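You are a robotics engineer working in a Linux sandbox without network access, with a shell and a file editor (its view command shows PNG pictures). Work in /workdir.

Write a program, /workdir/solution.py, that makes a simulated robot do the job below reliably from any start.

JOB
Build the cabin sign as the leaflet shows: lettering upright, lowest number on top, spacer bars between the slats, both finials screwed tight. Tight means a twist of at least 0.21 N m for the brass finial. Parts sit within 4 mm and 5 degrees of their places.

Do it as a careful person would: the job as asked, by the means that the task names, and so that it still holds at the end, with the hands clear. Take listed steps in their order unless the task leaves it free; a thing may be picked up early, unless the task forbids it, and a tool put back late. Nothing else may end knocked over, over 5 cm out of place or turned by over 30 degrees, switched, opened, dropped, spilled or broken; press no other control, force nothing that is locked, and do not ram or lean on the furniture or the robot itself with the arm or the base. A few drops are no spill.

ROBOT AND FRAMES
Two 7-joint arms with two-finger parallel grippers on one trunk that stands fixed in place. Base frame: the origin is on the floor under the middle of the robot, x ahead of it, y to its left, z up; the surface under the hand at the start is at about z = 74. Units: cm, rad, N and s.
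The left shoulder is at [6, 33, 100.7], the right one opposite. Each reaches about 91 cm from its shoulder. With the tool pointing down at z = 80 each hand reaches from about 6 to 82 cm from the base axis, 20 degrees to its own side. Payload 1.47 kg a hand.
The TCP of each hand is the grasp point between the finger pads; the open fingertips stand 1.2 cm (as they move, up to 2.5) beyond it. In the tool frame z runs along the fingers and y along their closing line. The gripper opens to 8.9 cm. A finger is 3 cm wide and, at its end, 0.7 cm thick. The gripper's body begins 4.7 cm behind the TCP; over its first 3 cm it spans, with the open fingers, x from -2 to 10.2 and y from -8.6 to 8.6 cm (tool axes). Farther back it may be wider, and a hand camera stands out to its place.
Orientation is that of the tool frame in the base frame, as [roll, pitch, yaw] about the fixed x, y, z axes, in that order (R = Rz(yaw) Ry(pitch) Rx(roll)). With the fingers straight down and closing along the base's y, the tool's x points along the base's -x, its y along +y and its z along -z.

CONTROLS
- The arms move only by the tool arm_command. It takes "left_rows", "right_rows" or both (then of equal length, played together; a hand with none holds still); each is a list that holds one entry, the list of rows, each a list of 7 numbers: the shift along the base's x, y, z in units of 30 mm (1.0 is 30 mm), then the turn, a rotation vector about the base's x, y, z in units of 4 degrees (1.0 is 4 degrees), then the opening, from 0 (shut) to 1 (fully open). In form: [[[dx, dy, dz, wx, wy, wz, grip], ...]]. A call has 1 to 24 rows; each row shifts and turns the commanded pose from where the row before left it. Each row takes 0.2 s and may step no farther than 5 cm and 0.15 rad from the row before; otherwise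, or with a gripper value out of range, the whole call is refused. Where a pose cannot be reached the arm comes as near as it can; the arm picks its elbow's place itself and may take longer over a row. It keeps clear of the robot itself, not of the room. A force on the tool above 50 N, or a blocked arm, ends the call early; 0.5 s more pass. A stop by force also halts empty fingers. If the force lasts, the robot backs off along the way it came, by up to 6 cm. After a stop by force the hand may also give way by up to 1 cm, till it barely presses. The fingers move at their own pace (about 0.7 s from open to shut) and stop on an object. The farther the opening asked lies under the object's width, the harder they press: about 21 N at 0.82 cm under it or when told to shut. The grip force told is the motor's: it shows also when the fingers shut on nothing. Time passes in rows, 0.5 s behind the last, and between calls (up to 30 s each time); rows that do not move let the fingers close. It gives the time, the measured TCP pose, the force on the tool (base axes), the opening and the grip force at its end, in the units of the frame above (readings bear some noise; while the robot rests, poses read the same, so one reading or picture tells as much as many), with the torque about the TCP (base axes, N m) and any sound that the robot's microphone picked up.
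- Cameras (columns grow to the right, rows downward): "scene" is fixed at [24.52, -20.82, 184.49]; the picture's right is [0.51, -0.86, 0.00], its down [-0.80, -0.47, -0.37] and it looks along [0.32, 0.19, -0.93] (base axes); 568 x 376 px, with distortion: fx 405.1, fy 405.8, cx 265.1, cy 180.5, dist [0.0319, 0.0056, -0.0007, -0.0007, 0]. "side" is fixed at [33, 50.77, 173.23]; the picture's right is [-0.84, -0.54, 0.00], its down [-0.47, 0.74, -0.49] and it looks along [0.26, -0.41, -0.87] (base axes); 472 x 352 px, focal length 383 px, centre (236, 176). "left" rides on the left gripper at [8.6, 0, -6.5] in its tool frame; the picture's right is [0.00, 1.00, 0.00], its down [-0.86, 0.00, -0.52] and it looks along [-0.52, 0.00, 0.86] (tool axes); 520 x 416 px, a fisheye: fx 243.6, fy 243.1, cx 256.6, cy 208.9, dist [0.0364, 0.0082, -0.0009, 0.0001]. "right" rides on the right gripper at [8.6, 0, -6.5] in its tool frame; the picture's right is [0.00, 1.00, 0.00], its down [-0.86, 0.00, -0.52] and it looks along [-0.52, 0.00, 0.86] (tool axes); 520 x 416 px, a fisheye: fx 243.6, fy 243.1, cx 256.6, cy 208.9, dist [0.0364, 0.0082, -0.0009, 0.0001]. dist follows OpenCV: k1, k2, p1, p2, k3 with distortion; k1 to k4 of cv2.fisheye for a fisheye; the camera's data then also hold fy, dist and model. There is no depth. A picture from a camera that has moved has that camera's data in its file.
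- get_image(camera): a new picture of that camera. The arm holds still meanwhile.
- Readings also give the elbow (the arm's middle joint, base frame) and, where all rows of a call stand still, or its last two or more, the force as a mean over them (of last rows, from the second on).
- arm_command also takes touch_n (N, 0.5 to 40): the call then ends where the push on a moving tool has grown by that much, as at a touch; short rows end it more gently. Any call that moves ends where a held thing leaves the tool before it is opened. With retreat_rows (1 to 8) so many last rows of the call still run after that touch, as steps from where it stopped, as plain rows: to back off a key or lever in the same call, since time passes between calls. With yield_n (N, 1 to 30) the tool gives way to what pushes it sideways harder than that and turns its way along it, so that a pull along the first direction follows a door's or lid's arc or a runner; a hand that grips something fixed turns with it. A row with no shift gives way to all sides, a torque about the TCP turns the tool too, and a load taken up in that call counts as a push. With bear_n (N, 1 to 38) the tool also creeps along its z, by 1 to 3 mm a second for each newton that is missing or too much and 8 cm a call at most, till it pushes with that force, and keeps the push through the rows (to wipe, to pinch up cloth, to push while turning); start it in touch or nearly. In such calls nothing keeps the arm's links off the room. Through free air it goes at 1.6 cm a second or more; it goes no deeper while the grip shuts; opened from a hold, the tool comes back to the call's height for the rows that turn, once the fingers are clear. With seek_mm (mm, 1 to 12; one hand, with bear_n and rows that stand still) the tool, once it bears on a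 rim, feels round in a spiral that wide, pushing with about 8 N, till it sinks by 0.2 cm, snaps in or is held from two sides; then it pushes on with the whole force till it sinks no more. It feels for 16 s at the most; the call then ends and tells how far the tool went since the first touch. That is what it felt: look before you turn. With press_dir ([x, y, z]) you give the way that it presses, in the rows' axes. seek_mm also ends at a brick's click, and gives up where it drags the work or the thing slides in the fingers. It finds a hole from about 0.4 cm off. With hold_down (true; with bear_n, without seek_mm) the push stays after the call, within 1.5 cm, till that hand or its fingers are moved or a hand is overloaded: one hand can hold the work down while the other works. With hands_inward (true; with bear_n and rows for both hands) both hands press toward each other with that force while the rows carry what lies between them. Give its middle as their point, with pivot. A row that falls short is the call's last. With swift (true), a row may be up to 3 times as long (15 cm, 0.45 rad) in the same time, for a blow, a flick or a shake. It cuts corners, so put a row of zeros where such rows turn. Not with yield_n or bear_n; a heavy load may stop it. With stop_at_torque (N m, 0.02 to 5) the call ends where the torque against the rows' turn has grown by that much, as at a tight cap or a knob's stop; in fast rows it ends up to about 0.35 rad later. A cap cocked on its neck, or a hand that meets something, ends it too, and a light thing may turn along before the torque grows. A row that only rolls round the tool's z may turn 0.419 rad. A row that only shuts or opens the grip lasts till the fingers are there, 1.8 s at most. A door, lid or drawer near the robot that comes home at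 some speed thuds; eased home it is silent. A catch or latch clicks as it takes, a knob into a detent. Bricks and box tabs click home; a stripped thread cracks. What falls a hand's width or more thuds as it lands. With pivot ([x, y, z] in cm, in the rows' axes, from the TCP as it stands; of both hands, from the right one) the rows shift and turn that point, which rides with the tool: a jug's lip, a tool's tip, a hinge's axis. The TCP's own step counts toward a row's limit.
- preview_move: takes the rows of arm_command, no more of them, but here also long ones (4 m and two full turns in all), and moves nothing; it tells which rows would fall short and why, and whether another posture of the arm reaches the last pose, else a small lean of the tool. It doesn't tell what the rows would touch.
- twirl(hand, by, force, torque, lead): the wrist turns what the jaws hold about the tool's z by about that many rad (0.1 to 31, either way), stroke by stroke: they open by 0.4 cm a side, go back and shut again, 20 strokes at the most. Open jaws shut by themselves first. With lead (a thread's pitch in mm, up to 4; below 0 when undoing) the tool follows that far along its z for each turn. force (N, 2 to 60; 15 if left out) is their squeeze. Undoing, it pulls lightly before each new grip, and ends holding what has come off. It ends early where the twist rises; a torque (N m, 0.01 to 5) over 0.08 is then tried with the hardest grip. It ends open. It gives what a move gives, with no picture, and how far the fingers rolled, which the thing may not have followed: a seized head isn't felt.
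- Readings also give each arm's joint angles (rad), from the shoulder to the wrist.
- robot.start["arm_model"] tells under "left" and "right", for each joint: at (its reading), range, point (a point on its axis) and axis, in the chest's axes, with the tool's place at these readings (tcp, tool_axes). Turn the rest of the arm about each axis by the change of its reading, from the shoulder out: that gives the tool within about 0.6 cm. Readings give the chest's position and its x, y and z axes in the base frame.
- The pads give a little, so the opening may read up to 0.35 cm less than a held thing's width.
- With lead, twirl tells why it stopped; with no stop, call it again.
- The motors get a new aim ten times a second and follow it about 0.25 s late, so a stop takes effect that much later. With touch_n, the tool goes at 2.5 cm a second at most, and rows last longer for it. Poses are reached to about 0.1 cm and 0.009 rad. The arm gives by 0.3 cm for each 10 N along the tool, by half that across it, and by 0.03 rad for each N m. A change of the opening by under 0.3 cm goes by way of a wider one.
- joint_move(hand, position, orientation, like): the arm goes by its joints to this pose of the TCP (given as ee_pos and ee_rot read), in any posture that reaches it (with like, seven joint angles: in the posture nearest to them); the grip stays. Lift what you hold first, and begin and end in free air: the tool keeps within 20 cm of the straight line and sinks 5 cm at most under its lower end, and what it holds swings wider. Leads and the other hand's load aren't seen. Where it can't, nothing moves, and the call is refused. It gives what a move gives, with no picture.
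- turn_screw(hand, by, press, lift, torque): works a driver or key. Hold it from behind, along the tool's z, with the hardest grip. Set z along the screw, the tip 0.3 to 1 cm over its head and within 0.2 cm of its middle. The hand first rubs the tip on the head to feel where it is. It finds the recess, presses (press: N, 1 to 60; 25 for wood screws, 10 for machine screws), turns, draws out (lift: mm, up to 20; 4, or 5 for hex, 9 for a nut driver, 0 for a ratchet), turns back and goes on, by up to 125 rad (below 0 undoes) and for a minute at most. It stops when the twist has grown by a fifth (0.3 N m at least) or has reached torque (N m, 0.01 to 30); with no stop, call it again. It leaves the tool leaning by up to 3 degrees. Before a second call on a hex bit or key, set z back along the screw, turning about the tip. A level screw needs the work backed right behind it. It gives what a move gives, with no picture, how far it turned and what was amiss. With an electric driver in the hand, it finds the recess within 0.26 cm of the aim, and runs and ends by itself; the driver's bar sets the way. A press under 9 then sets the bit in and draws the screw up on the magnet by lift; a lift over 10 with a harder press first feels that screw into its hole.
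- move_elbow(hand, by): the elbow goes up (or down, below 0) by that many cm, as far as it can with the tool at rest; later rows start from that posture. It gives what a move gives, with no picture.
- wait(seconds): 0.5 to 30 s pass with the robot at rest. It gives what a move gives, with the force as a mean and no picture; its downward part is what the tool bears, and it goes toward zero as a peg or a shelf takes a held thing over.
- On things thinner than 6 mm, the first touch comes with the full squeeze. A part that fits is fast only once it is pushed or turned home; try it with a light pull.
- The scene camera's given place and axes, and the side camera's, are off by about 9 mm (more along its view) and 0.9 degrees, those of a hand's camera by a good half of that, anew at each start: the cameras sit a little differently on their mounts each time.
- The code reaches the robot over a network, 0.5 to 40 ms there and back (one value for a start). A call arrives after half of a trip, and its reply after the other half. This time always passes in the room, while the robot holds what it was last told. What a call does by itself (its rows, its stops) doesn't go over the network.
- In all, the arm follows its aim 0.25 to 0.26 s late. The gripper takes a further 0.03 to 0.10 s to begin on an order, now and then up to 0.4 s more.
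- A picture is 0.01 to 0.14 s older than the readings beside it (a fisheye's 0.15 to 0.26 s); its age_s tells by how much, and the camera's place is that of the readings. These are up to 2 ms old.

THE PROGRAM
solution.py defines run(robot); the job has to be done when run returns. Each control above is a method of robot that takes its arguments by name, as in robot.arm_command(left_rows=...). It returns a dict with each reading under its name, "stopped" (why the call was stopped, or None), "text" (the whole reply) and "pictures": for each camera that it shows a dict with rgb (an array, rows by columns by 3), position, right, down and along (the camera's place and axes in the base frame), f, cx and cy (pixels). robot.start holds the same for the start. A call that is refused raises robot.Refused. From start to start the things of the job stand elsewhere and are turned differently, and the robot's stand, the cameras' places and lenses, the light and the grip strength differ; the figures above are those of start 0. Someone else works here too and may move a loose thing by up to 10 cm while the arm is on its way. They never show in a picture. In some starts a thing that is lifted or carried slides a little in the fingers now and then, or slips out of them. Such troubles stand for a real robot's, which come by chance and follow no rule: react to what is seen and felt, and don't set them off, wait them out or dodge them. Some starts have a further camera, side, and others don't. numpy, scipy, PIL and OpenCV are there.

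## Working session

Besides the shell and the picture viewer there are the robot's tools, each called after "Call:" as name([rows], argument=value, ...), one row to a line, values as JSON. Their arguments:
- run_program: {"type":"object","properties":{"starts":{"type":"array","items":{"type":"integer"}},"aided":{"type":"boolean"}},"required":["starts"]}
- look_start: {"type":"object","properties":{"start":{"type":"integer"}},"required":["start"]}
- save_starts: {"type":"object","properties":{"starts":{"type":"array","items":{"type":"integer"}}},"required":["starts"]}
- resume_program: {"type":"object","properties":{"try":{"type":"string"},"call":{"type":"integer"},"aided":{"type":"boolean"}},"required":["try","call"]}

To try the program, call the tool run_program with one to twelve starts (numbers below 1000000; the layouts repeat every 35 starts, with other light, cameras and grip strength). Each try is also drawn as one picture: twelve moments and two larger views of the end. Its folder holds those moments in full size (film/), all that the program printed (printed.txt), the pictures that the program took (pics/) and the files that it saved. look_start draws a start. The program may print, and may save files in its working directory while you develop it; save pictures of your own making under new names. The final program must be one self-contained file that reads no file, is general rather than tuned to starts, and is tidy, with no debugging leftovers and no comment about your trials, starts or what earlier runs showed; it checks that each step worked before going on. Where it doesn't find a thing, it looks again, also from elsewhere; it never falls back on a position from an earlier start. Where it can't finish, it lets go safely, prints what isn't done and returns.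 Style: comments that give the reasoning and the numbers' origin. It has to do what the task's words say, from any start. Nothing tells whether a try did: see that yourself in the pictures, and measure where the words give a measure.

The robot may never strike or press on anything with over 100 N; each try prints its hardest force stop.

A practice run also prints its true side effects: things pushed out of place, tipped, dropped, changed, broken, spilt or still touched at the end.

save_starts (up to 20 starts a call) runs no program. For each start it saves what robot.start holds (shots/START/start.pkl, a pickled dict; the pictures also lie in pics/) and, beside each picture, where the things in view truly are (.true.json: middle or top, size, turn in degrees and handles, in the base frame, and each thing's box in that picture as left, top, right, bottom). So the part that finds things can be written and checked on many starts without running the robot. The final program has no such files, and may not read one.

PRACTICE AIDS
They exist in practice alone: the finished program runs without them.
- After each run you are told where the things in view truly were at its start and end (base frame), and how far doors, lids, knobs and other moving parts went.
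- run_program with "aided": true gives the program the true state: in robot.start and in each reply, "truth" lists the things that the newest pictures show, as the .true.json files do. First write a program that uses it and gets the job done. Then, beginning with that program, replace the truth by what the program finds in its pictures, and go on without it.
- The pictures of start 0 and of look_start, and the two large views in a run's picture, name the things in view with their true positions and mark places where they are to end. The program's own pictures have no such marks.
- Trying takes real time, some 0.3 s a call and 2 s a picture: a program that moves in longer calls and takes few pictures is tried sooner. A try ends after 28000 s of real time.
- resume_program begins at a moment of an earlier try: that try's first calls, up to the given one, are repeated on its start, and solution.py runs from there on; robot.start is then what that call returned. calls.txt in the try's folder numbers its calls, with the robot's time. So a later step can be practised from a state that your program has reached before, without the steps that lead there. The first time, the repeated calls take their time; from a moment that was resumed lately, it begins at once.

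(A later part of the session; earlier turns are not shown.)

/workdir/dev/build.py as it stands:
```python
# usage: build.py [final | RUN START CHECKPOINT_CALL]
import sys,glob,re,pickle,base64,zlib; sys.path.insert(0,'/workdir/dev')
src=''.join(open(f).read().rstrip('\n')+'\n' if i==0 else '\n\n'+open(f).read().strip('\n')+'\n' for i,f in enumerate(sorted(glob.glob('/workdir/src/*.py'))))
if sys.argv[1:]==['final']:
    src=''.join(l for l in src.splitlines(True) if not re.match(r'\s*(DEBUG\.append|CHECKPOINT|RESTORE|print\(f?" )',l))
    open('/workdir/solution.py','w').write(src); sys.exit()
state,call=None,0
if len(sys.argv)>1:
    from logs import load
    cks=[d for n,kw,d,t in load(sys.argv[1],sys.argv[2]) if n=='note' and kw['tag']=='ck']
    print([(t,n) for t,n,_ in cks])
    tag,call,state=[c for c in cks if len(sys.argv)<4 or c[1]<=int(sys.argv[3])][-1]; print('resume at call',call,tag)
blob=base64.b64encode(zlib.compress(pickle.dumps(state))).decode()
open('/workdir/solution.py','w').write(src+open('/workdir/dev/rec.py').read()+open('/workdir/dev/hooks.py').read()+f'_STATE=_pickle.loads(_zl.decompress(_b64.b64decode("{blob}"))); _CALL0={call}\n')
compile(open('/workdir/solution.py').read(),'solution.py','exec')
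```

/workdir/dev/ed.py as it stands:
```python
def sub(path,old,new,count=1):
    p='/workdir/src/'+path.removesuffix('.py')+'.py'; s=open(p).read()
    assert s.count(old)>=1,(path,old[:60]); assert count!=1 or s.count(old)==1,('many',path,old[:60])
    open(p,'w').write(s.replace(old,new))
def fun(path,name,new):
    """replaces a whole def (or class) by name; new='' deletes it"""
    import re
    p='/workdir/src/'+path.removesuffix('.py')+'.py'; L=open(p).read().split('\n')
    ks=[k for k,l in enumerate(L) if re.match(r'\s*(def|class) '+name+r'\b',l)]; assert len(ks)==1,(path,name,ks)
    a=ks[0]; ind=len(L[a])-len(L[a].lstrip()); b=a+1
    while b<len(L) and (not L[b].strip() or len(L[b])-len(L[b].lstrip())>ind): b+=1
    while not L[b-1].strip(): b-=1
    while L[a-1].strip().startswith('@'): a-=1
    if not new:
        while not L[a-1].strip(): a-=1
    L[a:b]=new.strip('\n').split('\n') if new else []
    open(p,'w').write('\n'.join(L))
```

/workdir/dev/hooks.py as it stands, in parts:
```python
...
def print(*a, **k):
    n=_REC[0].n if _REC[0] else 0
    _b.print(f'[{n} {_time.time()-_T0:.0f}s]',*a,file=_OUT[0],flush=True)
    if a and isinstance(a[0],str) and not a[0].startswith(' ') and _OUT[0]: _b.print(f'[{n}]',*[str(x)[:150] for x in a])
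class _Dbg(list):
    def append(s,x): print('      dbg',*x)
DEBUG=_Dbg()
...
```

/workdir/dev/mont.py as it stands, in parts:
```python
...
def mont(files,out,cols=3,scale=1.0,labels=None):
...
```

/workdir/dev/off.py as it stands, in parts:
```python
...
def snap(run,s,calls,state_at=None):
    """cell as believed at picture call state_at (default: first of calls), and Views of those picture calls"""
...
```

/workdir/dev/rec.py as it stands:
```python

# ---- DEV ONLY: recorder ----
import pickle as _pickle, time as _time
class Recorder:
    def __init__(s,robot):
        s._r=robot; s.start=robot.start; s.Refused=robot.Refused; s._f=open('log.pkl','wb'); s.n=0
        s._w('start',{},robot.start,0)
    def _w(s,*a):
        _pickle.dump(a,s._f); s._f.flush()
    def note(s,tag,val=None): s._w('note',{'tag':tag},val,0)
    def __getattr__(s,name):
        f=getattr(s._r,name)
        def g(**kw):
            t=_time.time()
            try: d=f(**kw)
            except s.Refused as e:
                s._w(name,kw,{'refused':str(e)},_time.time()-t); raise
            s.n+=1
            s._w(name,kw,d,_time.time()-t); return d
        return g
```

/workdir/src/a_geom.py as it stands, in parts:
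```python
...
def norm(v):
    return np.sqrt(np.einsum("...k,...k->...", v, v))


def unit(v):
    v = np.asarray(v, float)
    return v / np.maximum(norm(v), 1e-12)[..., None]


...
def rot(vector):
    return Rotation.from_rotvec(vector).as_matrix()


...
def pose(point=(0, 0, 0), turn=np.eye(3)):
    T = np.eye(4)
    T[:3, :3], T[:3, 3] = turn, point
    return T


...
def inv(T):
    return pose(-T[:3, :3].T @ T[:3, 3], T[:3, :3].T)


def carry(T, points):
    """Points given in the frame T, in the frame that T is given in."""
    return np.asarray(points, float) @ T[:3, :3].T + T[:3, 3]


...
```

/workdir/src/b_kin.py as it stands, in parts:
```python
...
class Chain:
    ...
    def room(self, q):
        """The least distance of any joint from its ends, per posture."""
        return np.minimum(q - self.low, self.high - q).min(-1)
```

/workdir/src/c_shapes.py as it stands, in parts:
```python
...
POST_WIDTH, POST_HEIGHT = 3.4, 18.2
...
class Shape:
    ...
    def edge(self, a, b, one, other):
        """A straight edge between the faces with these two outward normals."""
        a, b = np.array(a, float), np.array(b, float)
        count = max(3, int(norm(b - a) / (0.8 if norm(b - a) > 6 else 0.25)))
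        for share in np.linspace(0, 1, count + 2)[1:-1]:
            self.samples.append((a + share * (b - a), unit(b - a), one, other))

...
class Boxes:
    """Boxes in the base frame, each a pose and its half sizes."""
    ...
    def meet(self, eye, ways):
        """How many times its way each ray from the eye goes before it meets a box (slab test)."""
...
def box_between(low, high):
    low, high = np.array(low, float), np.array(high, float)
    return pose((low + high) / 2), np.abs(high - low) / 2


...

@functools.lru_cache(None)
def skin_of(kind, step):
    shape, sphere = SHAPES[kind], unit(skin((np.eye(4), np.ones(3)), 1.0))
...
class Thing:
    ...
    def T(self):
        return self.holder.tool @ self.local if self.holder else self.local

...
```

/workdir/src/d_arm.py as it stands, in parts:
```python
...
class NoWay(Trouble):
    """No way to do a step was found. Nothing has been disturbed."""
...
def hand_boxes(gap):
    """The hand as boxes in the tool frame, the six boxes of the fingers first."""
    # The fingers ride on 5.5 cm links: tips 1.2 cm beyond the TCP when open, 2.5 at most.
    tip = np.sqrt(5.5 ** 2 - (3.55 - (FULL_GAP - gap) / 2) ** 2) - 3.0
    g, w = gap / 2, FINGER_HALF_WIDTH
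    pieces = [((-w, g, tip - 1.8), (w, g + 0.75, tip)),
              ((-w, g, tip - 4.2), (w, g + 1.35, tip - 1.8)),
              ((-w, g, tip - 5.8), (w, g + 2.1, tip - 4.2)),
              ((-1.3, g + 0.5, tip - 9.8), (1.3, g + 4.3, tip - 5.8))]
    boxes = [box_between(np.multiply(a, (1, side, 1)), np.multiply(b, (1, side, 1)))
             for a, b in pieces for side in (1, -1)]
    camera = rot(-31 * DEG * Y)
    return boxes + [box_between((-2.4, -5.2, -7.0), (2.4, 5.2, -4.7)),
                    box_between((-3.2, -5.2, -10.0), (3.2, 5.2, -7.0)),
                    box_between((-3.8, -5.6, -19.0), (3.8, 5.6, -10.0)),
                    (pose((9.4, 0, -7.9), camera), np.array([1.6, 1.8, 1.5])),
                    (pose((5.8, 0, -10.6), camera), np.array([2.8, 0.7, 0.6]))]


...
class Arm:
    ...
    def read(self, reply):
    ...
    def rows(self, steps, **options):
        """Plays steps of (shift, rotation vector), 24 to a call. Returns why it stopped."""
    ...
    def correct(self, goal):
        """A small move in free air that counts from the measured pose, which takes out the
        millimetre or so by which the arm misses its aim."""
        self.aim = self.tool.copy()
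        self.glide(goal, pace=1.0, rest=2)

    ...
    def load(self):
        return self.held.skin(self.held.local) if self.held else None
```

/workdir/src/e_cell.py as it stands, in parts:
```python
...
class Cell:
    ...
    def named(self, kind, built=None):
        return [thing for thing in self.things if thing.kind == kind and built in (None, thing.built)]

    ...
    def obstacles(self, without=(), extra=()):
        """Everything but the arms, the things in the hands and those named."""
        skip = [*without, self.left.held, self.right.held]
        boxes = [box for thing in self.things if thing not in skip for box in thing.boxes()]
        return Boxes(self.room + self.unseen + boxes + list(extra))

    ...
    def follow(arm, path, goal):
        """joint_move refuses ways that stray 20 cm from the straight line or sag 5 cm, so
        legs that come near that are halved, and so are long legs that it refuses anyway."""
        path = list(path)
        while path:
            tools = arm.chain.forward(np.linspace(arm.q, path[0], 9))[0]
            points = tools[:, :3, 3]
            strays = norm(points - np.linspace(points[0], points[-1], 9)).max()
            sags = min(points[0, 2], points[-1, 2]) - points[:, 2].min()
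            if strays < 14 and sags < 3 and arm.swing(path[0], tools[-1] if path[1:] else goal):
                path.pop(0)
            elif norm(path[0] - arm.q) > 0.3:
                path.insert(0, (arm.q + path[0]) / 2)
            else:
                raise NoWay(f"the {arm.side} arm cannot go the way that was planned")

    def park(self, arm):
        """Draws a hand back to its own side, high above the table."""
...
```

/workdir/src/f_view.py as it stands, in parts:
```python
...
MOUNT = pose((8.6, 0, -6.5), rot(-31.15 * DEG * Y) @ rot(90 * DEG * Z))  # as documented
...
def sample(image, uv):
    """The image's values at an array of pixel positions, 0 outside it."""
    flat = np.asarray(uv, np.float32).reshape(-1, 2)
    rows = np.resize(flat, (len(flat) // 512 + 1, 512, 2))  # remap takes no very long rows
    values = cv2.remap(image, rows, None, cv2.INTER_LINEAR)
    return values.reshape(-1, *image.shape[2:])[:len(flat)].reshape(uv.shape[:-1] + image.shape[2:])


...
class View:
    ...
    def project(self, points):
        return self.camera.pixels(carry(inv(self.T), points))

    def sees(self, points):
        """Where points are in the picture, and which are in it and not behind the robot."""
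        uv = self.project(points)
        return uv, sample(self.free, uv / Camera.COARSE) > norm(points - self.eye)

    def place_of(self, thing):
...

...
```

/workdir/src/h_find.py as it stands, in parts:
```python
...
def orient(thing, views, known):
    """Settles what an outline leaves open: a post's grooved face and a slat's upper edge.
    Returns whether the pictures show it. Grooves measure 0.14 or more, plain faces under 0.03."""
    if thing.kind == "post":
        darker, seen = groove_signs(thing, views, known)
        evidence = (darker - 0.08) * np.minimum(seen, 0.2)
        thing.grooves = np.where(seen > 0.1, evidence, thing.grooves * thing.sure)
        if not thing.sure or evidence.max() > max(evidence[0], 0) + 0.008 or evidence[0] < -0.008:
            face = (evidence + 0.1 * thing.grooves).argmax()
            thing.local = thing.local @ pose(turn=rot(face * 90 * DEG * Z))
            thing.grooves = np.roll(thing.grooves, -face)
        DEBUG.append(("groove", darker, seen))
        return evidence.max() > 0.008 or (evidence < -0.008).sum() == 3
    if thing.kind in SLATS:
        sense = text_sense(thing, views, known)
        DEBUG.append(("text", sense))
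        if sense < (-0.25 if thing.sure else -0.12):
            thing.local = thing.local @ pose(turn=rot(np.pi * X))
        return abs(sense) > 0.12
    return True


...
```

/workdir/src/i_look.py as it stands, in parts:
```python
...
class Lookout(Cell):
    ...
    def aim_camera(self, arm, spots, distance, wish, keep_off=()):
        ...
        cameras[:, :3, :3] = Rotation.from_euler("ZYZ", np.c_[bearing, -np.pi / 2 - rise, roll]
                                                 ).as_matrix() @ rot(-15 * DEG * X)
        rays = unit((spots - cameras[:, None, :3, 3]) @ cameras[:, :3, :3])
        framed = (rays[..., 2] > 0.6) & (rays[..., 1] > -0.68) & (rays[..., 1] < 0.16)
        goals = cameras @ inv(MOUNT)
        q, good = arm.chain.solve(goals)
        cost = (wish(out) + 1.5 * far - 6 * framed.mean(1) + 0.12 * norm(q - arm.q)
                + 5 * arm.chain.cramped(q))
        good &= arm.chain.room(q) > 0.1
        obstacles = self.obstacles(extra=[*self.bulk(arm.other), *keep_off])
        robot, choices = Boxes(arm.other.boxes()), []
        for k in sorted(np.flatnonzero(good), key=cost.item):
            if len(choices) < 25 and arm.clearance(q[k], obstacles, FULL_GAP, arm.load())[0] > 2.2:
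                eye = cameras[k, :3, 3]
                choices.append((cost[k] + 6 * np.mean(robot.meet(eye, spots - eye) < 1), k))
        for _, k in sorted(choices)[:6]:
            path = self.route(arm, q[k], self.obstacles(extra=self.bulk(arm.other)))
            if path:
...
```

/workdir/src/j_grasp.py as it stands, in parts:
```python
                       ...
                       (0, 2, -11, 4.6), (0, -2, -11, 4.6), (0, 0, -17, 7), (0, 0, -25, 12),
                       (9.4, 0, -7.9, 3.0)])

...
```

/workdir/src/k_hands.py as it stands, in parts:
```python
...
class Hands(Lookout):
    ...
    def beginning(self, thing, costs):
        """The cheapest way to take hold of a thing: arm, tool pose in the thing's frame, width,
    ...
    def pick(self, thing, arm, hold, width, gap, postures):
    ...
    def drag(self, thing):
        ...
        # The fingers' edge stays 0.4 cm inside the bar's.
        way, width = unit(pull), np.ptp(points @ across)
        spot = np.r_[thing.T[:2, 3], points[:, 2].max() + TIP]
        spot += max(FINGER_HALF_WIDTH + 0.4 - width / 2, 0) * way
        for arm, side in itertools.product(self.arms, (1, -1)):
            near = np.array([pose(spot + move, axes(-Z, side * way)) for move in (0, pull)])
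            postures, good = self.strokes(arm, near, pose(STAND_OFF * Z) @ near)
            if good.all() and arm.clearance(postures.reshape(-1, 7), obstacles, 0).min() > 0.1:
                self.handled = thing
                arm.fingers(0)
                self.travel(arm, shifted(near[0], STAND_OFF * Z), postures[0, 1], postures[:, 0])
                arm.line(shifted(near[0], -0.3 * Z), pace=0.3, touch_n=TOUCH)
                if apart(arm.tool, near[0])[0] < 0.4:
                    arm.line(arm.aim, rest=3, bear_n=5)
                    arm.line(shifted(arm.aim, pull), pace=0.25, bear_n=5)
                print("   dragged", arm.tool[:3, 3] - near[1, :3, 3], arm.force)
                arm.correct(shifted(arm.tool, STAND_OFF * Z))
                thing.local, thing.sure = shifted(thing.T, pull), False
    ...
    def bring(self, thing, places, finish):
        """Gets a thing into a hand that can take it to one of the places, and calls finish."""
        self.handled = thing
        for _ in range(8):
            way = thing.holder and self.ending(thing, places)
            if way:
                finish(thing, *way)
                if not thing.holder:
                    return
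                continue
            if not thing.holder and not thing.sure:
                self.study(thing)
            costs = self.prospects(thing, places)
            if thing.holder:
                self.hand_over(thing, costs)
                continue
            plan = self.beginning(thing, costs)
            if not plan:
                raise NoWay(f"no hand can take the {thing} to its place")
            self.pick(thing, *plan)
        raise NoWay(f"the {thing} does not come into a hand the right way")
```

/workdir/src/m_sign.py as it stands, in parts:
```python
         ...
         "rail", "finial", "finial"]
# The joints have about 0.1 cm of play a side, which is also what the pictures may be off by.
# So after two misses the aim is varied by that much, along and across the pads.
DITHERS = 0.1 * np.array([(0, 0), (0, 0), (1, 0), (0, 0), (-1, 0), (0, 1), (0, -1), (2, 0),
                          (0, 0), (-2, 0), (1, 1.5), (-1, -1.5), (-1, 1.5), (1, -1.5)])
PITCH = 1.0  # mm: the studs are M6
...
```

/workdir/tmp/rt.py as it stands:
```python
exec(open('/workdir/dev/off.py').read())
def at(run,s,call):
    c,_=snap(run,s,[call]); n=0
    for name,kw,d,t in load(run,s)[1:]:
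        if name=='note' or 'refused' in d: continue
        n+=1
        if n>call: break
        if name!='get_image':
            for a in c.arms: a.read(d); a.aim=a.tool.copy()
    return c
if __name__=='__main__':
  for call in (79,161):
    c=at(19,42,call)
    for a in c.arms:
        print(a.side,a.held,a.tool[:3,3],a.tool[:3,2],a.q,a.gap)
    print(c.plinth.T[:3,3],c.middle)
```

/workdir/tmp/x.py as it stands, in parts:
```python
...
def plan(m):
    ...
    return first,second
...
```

View /workdir/tmp/a.png

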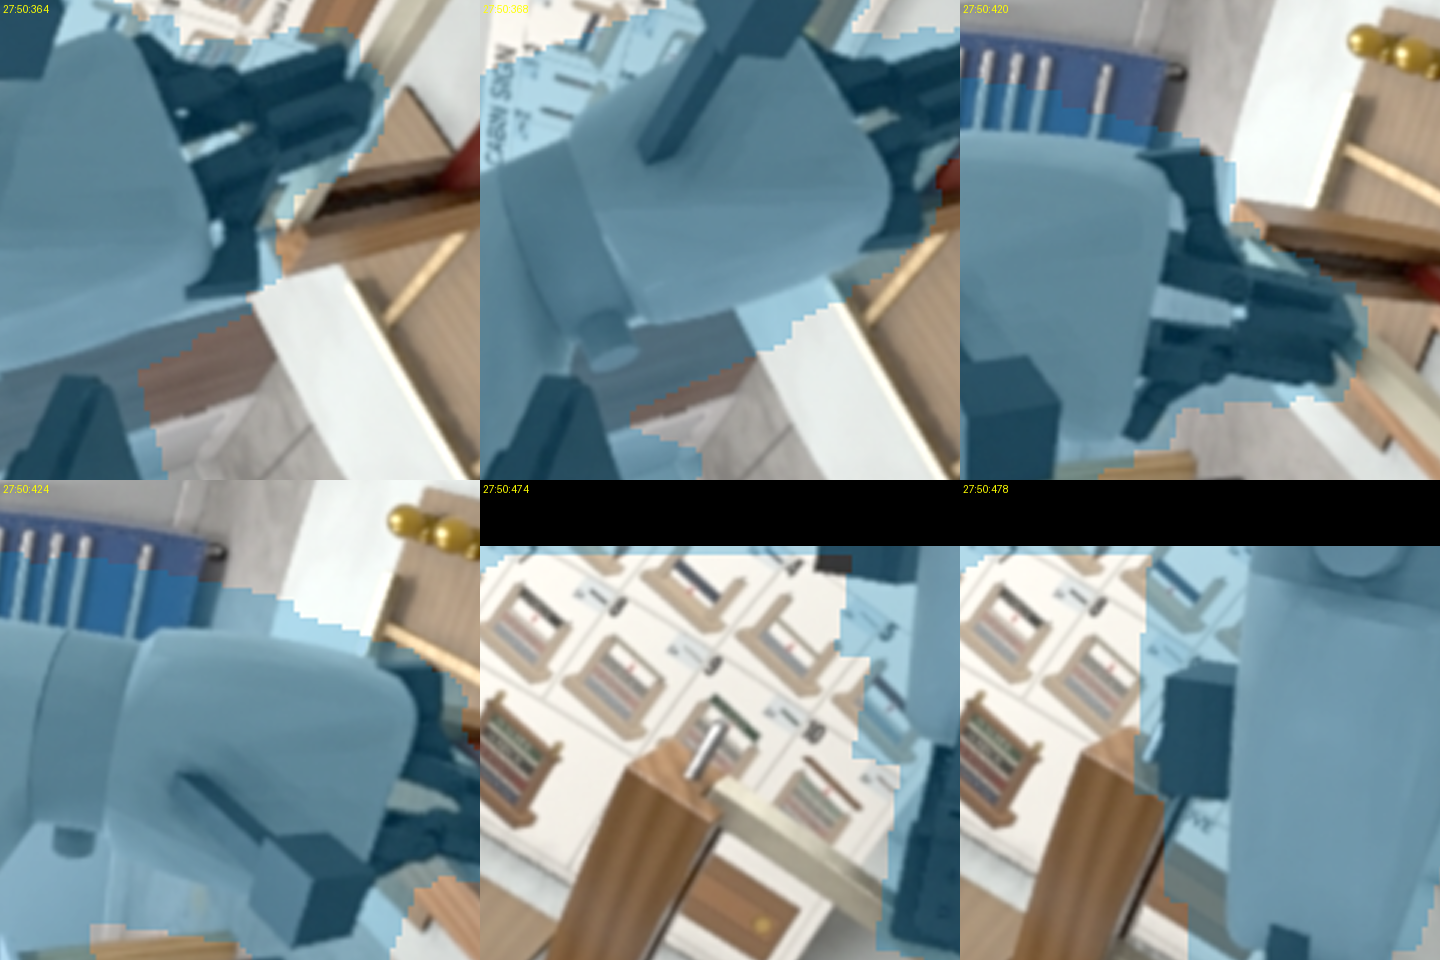

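```bash
cd /workdir && cat > tmp/t8.py <<'E'
exec(open('/workdir/tmp/rt.py').read().split("if __name")[0])
from PIL import ImageDraw
ims=[];lab=[]
def best(r,s,want):
    # picture in which the other hand's back is seen best from direction want (tool axes)
    n=0;T={};out=[]
    for name,kw,d,t in load(r,s):
        if name=='note' or 'refused' in d: continue
        if 'left_ee_pos' in d:
            for a in ('left','right'): T[a]=pose(d[a+'_ee_pos'],Rotation.from_euler('xyz',d[a+'_ee_rot']).as_matrix())
        if name=='get_image':
            a=kw['camera']; b='left' if a=='right' else 'right'
            C=inv(T[b])@T[a]@MOUNT; p=np.array([-4,0,-12.]); e=C[:3,3]-p; ray=unit(carry(inv(C),p))
            if ray[2]>.6 and -.6<ray[1]<.15 and norm(e)<30: out.append((np.abs(unit(e))@np.abs(want)*(1 if want[1] else -np.sign(e[0])),n,b))
        n+=1
    return max(out)
for r,s,n,b,w in [(27,50,478,'left',Y)]+[(27,s,*best(27,s,w)[1:],w) for s,w in ((50,X),(41,Y),(53,Y),(46,X),(49,X))]:
    c,(v,)=snap(r,s,[n]); T=v.tools[getattr(c,b)]
    a,z=np.meshgrid(np.linspace(-8,8,321),np.linspace(-20,-4,321))
    P=np.dstack([a,0*a,z]) if w[1] else np.dstack([0*a-4.5,a,z])
    im=sample(v.image,v.project(carry(T,P.reshape(-1,3)))).reshape(321,321,3)
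    im=Image.fromarray(np.uint8(np.clip(255*(im/255)**.6,0,255))); d=ImageDraw.Draw(im)
    for k in range(0,321,40):
        d.text((k,0),str(k//20-8),fill='red'); d.text((0,k),str(k//20-20),fill='red')
        for j in range(0,321,40): d.ellipse((k-1,j-1,k+1,j+1),fill='red')
    ims.append(im); lab.append(f'        {s} {n} {b}')
mont(ims,'/workdir/tmp/a.png',3,1,['']*6); print(lab)
E
export OMP_NUM_THREADS=1; python tmp/t8.py
```

```text
['        50 478 left', '        50 181 right', '        41 399 right', '        53 356 right', '        46 214 right', '        49 372 left']
```

View /workdir/tmp/a.png

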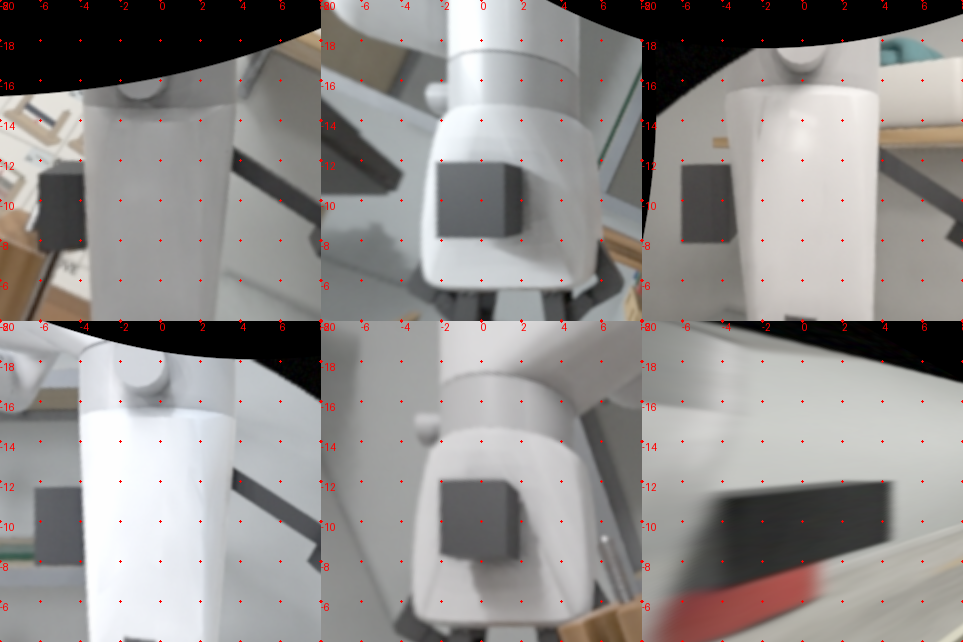

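```bash
cd /workdir/dev && cat > ../tmp/e3.py <<'E'
import sys; sys.path.insert(0,'/workdir/dev')
from ed import *
sub('d_arm','''                    box_between((-3.8, -5.6, -19.0), (3.8, 5.6, -10.0)),
''','''                    box_between((-3.8, -5.6, -19.0), (3.8, 5.6, -10.0)),
                    box_between((-6.1, -1.7, -11.9), (-3.9, 1.7, -8.1)),
''')
sub('j_grasp','''                       (9.4, 0, -7.9, 3.0)])''','''                       (9.4, 0, -7.9, 3.0), (-4.5, 0, -10, 2.6)])''')
sub('e_cell','''        """Everything but the arms, the things in the hands and those named."""
        skip = [*without, self.left.held, self.right.held]
        boxes = [box for thing in self.things if thing not in skip for box in thing.boxes()]
''','''        """Everything but the arms, the things in the hands and those named. A post's stud is
        thickened, or it would slip between the points that stand for the hand."""
        skip = [*without, self.left.held, self.right.held]
        boxes = [(T, np.maximum(half, 0.8 * (thing.kind == "post")))
                 for thing in self.things if thing not in skip for T, half in thing.boxes()]
''')
sub('e_cell','''        legs that come near that are halved, and so are long legs that it refuses anyway."""''',
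'''        legs that come near that are halved, and so are long legs that it refuses anyway. Short
        ones that it refuses are played as rows."""''')
sub('e_cell','''            else:
                raise NoWay(f"the {arm.side} arm cannot go the way that was planned")
''','''            else:
                print("   by rows", arm.q, path[0])
                arm.correct(tools[-1] if path[1:] else goal)
                if norm(path.pop(0) - arm.q) > 0.6:
                    raise NoWay(f"the {arm.side} arm cannot go the way that was planned")
''')
sub('i_look','''        good &= arm.chain.room(q) > 0.1
''','''        # Round behind its shoulder, a hand is hemmed in by the robot's own stand.
        good &= (arm.chain.room(q) > 0.1) & (np.abs(q[:, 0]) < 1.5) & (goals[:, 0, 3] > 20)
''')
sub('h_find','''@functools.lru_cache(None)
def lettering(kind):''','''def tenon_sense(post, views, known):
    """Above 0 if wood shows where a post's tenon should be and none round its stud, below 0 if
    it is the other way round. Of the spots that have no other wood behind them, 70 % or more
    look wooden on a tenon, and hardly any round a stud."""
    corners = np.array(list(itertools.product((-0.75, 0.75), (-0.75, 0.75), (0.7, 1.3, 1.9))))
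    others = [other for other in known if other is not post]
    wooden = [other for other in others if other.shape.colour in ("wood", "board")]
    wood, seen = np.zeros(2), np.zeros(2)
    for view, (k, end) in itertools.product(views, enumerate((-1, 1))):
        T = view.place_of(post)
        spots = carry(T, end * (corners + POST_HEIGHT / 2 * Z))
        (uv, shown), rays = view.sees(spots), spots - view.eye
        shown &= ((view.boxes(others).meet(view.eye, rays) > 1)
                  & (view.boxes(wooden).meet(view.eye, rays) > 99)
                  & (Boxes([(T, post.shape.half + 0.15)]).meet(view.eye, rays) > 99)
                  & (np.abs(unit(np.cross(rays, T[:3, 2])) @ (view.eye - T[:3, 3])) > 0.5))
        wood[k] += (sample(view.chance["wood"], uv)[shown] - 0.3).sum()
        seen[k] += shown.sum()
    return (wood / np.maximum(seen, 10)) @ (1, -1)


@functools.lru_cache(None)
def lettering(kind):''')
sub('h_find','''    """Settles what an outline leaves open: a post's grooved face and a slat's upper edge.
    Returns whether the pictures show it. Grooves measure 0.14 or more, plain faces under 0.03."""
    if thing.kind == "post":
''','''    """Settles what an outline leaves open: a post's ends and its grooved face, and a slat's
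    upper edge. Returns whether the pictures show it."""
    if thing.kind == "post":
        sense = tenon_sense(thing, views, known)
        if sense < -0.3 * thing.sure:
            thing.local = thing.local @ pose(turn=rot(np.pi * X))
            thing.grooves = thing.grooves[[0, 3, 2, 1]]
        # Grooves measure 0.14 or more, plain faces under 0.03.
''')
sub('h_find','''        DEBUG.append(("groove", darker, seen))
        return evidence.max() > 0.008 or (evidence < -0.008).sum() == 3''','''        DEBUG.append(("groove", darker, seen, "tenon", round(sense, 2)))
        return abs(sense) > 0.12 and (evidence.max() > 0.008 or (evidence < -0.008).sum() == 3)''')
sub('m_sign','''# The joints have about 0.1 cm of play a side, which is also what the pictures may be off by.
# So after two misses the aim is varied by that much, along and across the pads.
DITHERS = 0.1 * np.array([(0, 0), (0, 0), (1, 0), (0, 0), (-1, 0), (0, 1), (0, -1), (2, 0),
                          (0, 0), (-2, 0), (1, 1.5), (-1, -1.5), (-1, 1.5), (1, -1.5)])''',
'''# The joints take a part from 0.1 to 0.15 cm off, and the pictures may be off by a little more.
# So after two misses the aim is varied in steps of that size, along and across the pads.
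DITHERS = 0.16 * np.array([(0, 0), (0, 0), (-1, 0), (1, 0), (0, 1), (0, -1), (0, 0), (-1, 1),
                           (1, -1), (-1, -1), (1, 1), (-2, 0), (2, 0), (0, 0)])''')
sub('k_hands','''        self.handled = thing
        for _ in range(8):''','''        self.handled, blocked = thing, collections.Counter()
        for _ in range(8):''')
sub('k_hands','''            plan = self.beginning(thing, costs)
            if not plan:
                raise NoWay(f"no hand can take the {thing} to its place")
            self.pick(thing, *plan)
''','''            plan = self.beginning(thing, {arm: costs[arm] + 5 * blocked[arm] for arm in self.arms})
            if not plan or blocked[plan[0]] > 1:
                raise NoWay(f"no hand can take the {thing} to its place")
            try:
                self.pick(thing, *plan)
            except NoWay:  # the other hand, or another hold, may have a way there
                blocked[plan[0]] += 1
                thing.missed += 1
''')
E
python ../tmp/e3.py && cd .. && grep -n 'hand_boxes' src/*.py && python dev/build.py && echo ok
```

```text
src/d_arm.py:25:def hand_boxes(gap):
src/d_arm.py:49:    groups = [skin(box, 1.0 if k < 6 else 2.2) for k, box in enumerate(hand_boxes(gap))]
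src/d_arm.py:125:        hand = hand_boxes(tenth(self.gap if gap is None else gap))
src/j_grasp.py:61:                if Boxes(hand_boxes(tenth(width))[8:]).distance(carry(inv(T), points)).min() > 0.6:
ok
```

```bash
cd /workdir/dev && python - <<'E'
from ed import *
sub('h_find','if sense < -0.3 * thing.sure:','if sense < (-0.3 if thing.sure else -0.06):')
E
cd .. && python dev/build.py
```

```text
(no output)
```

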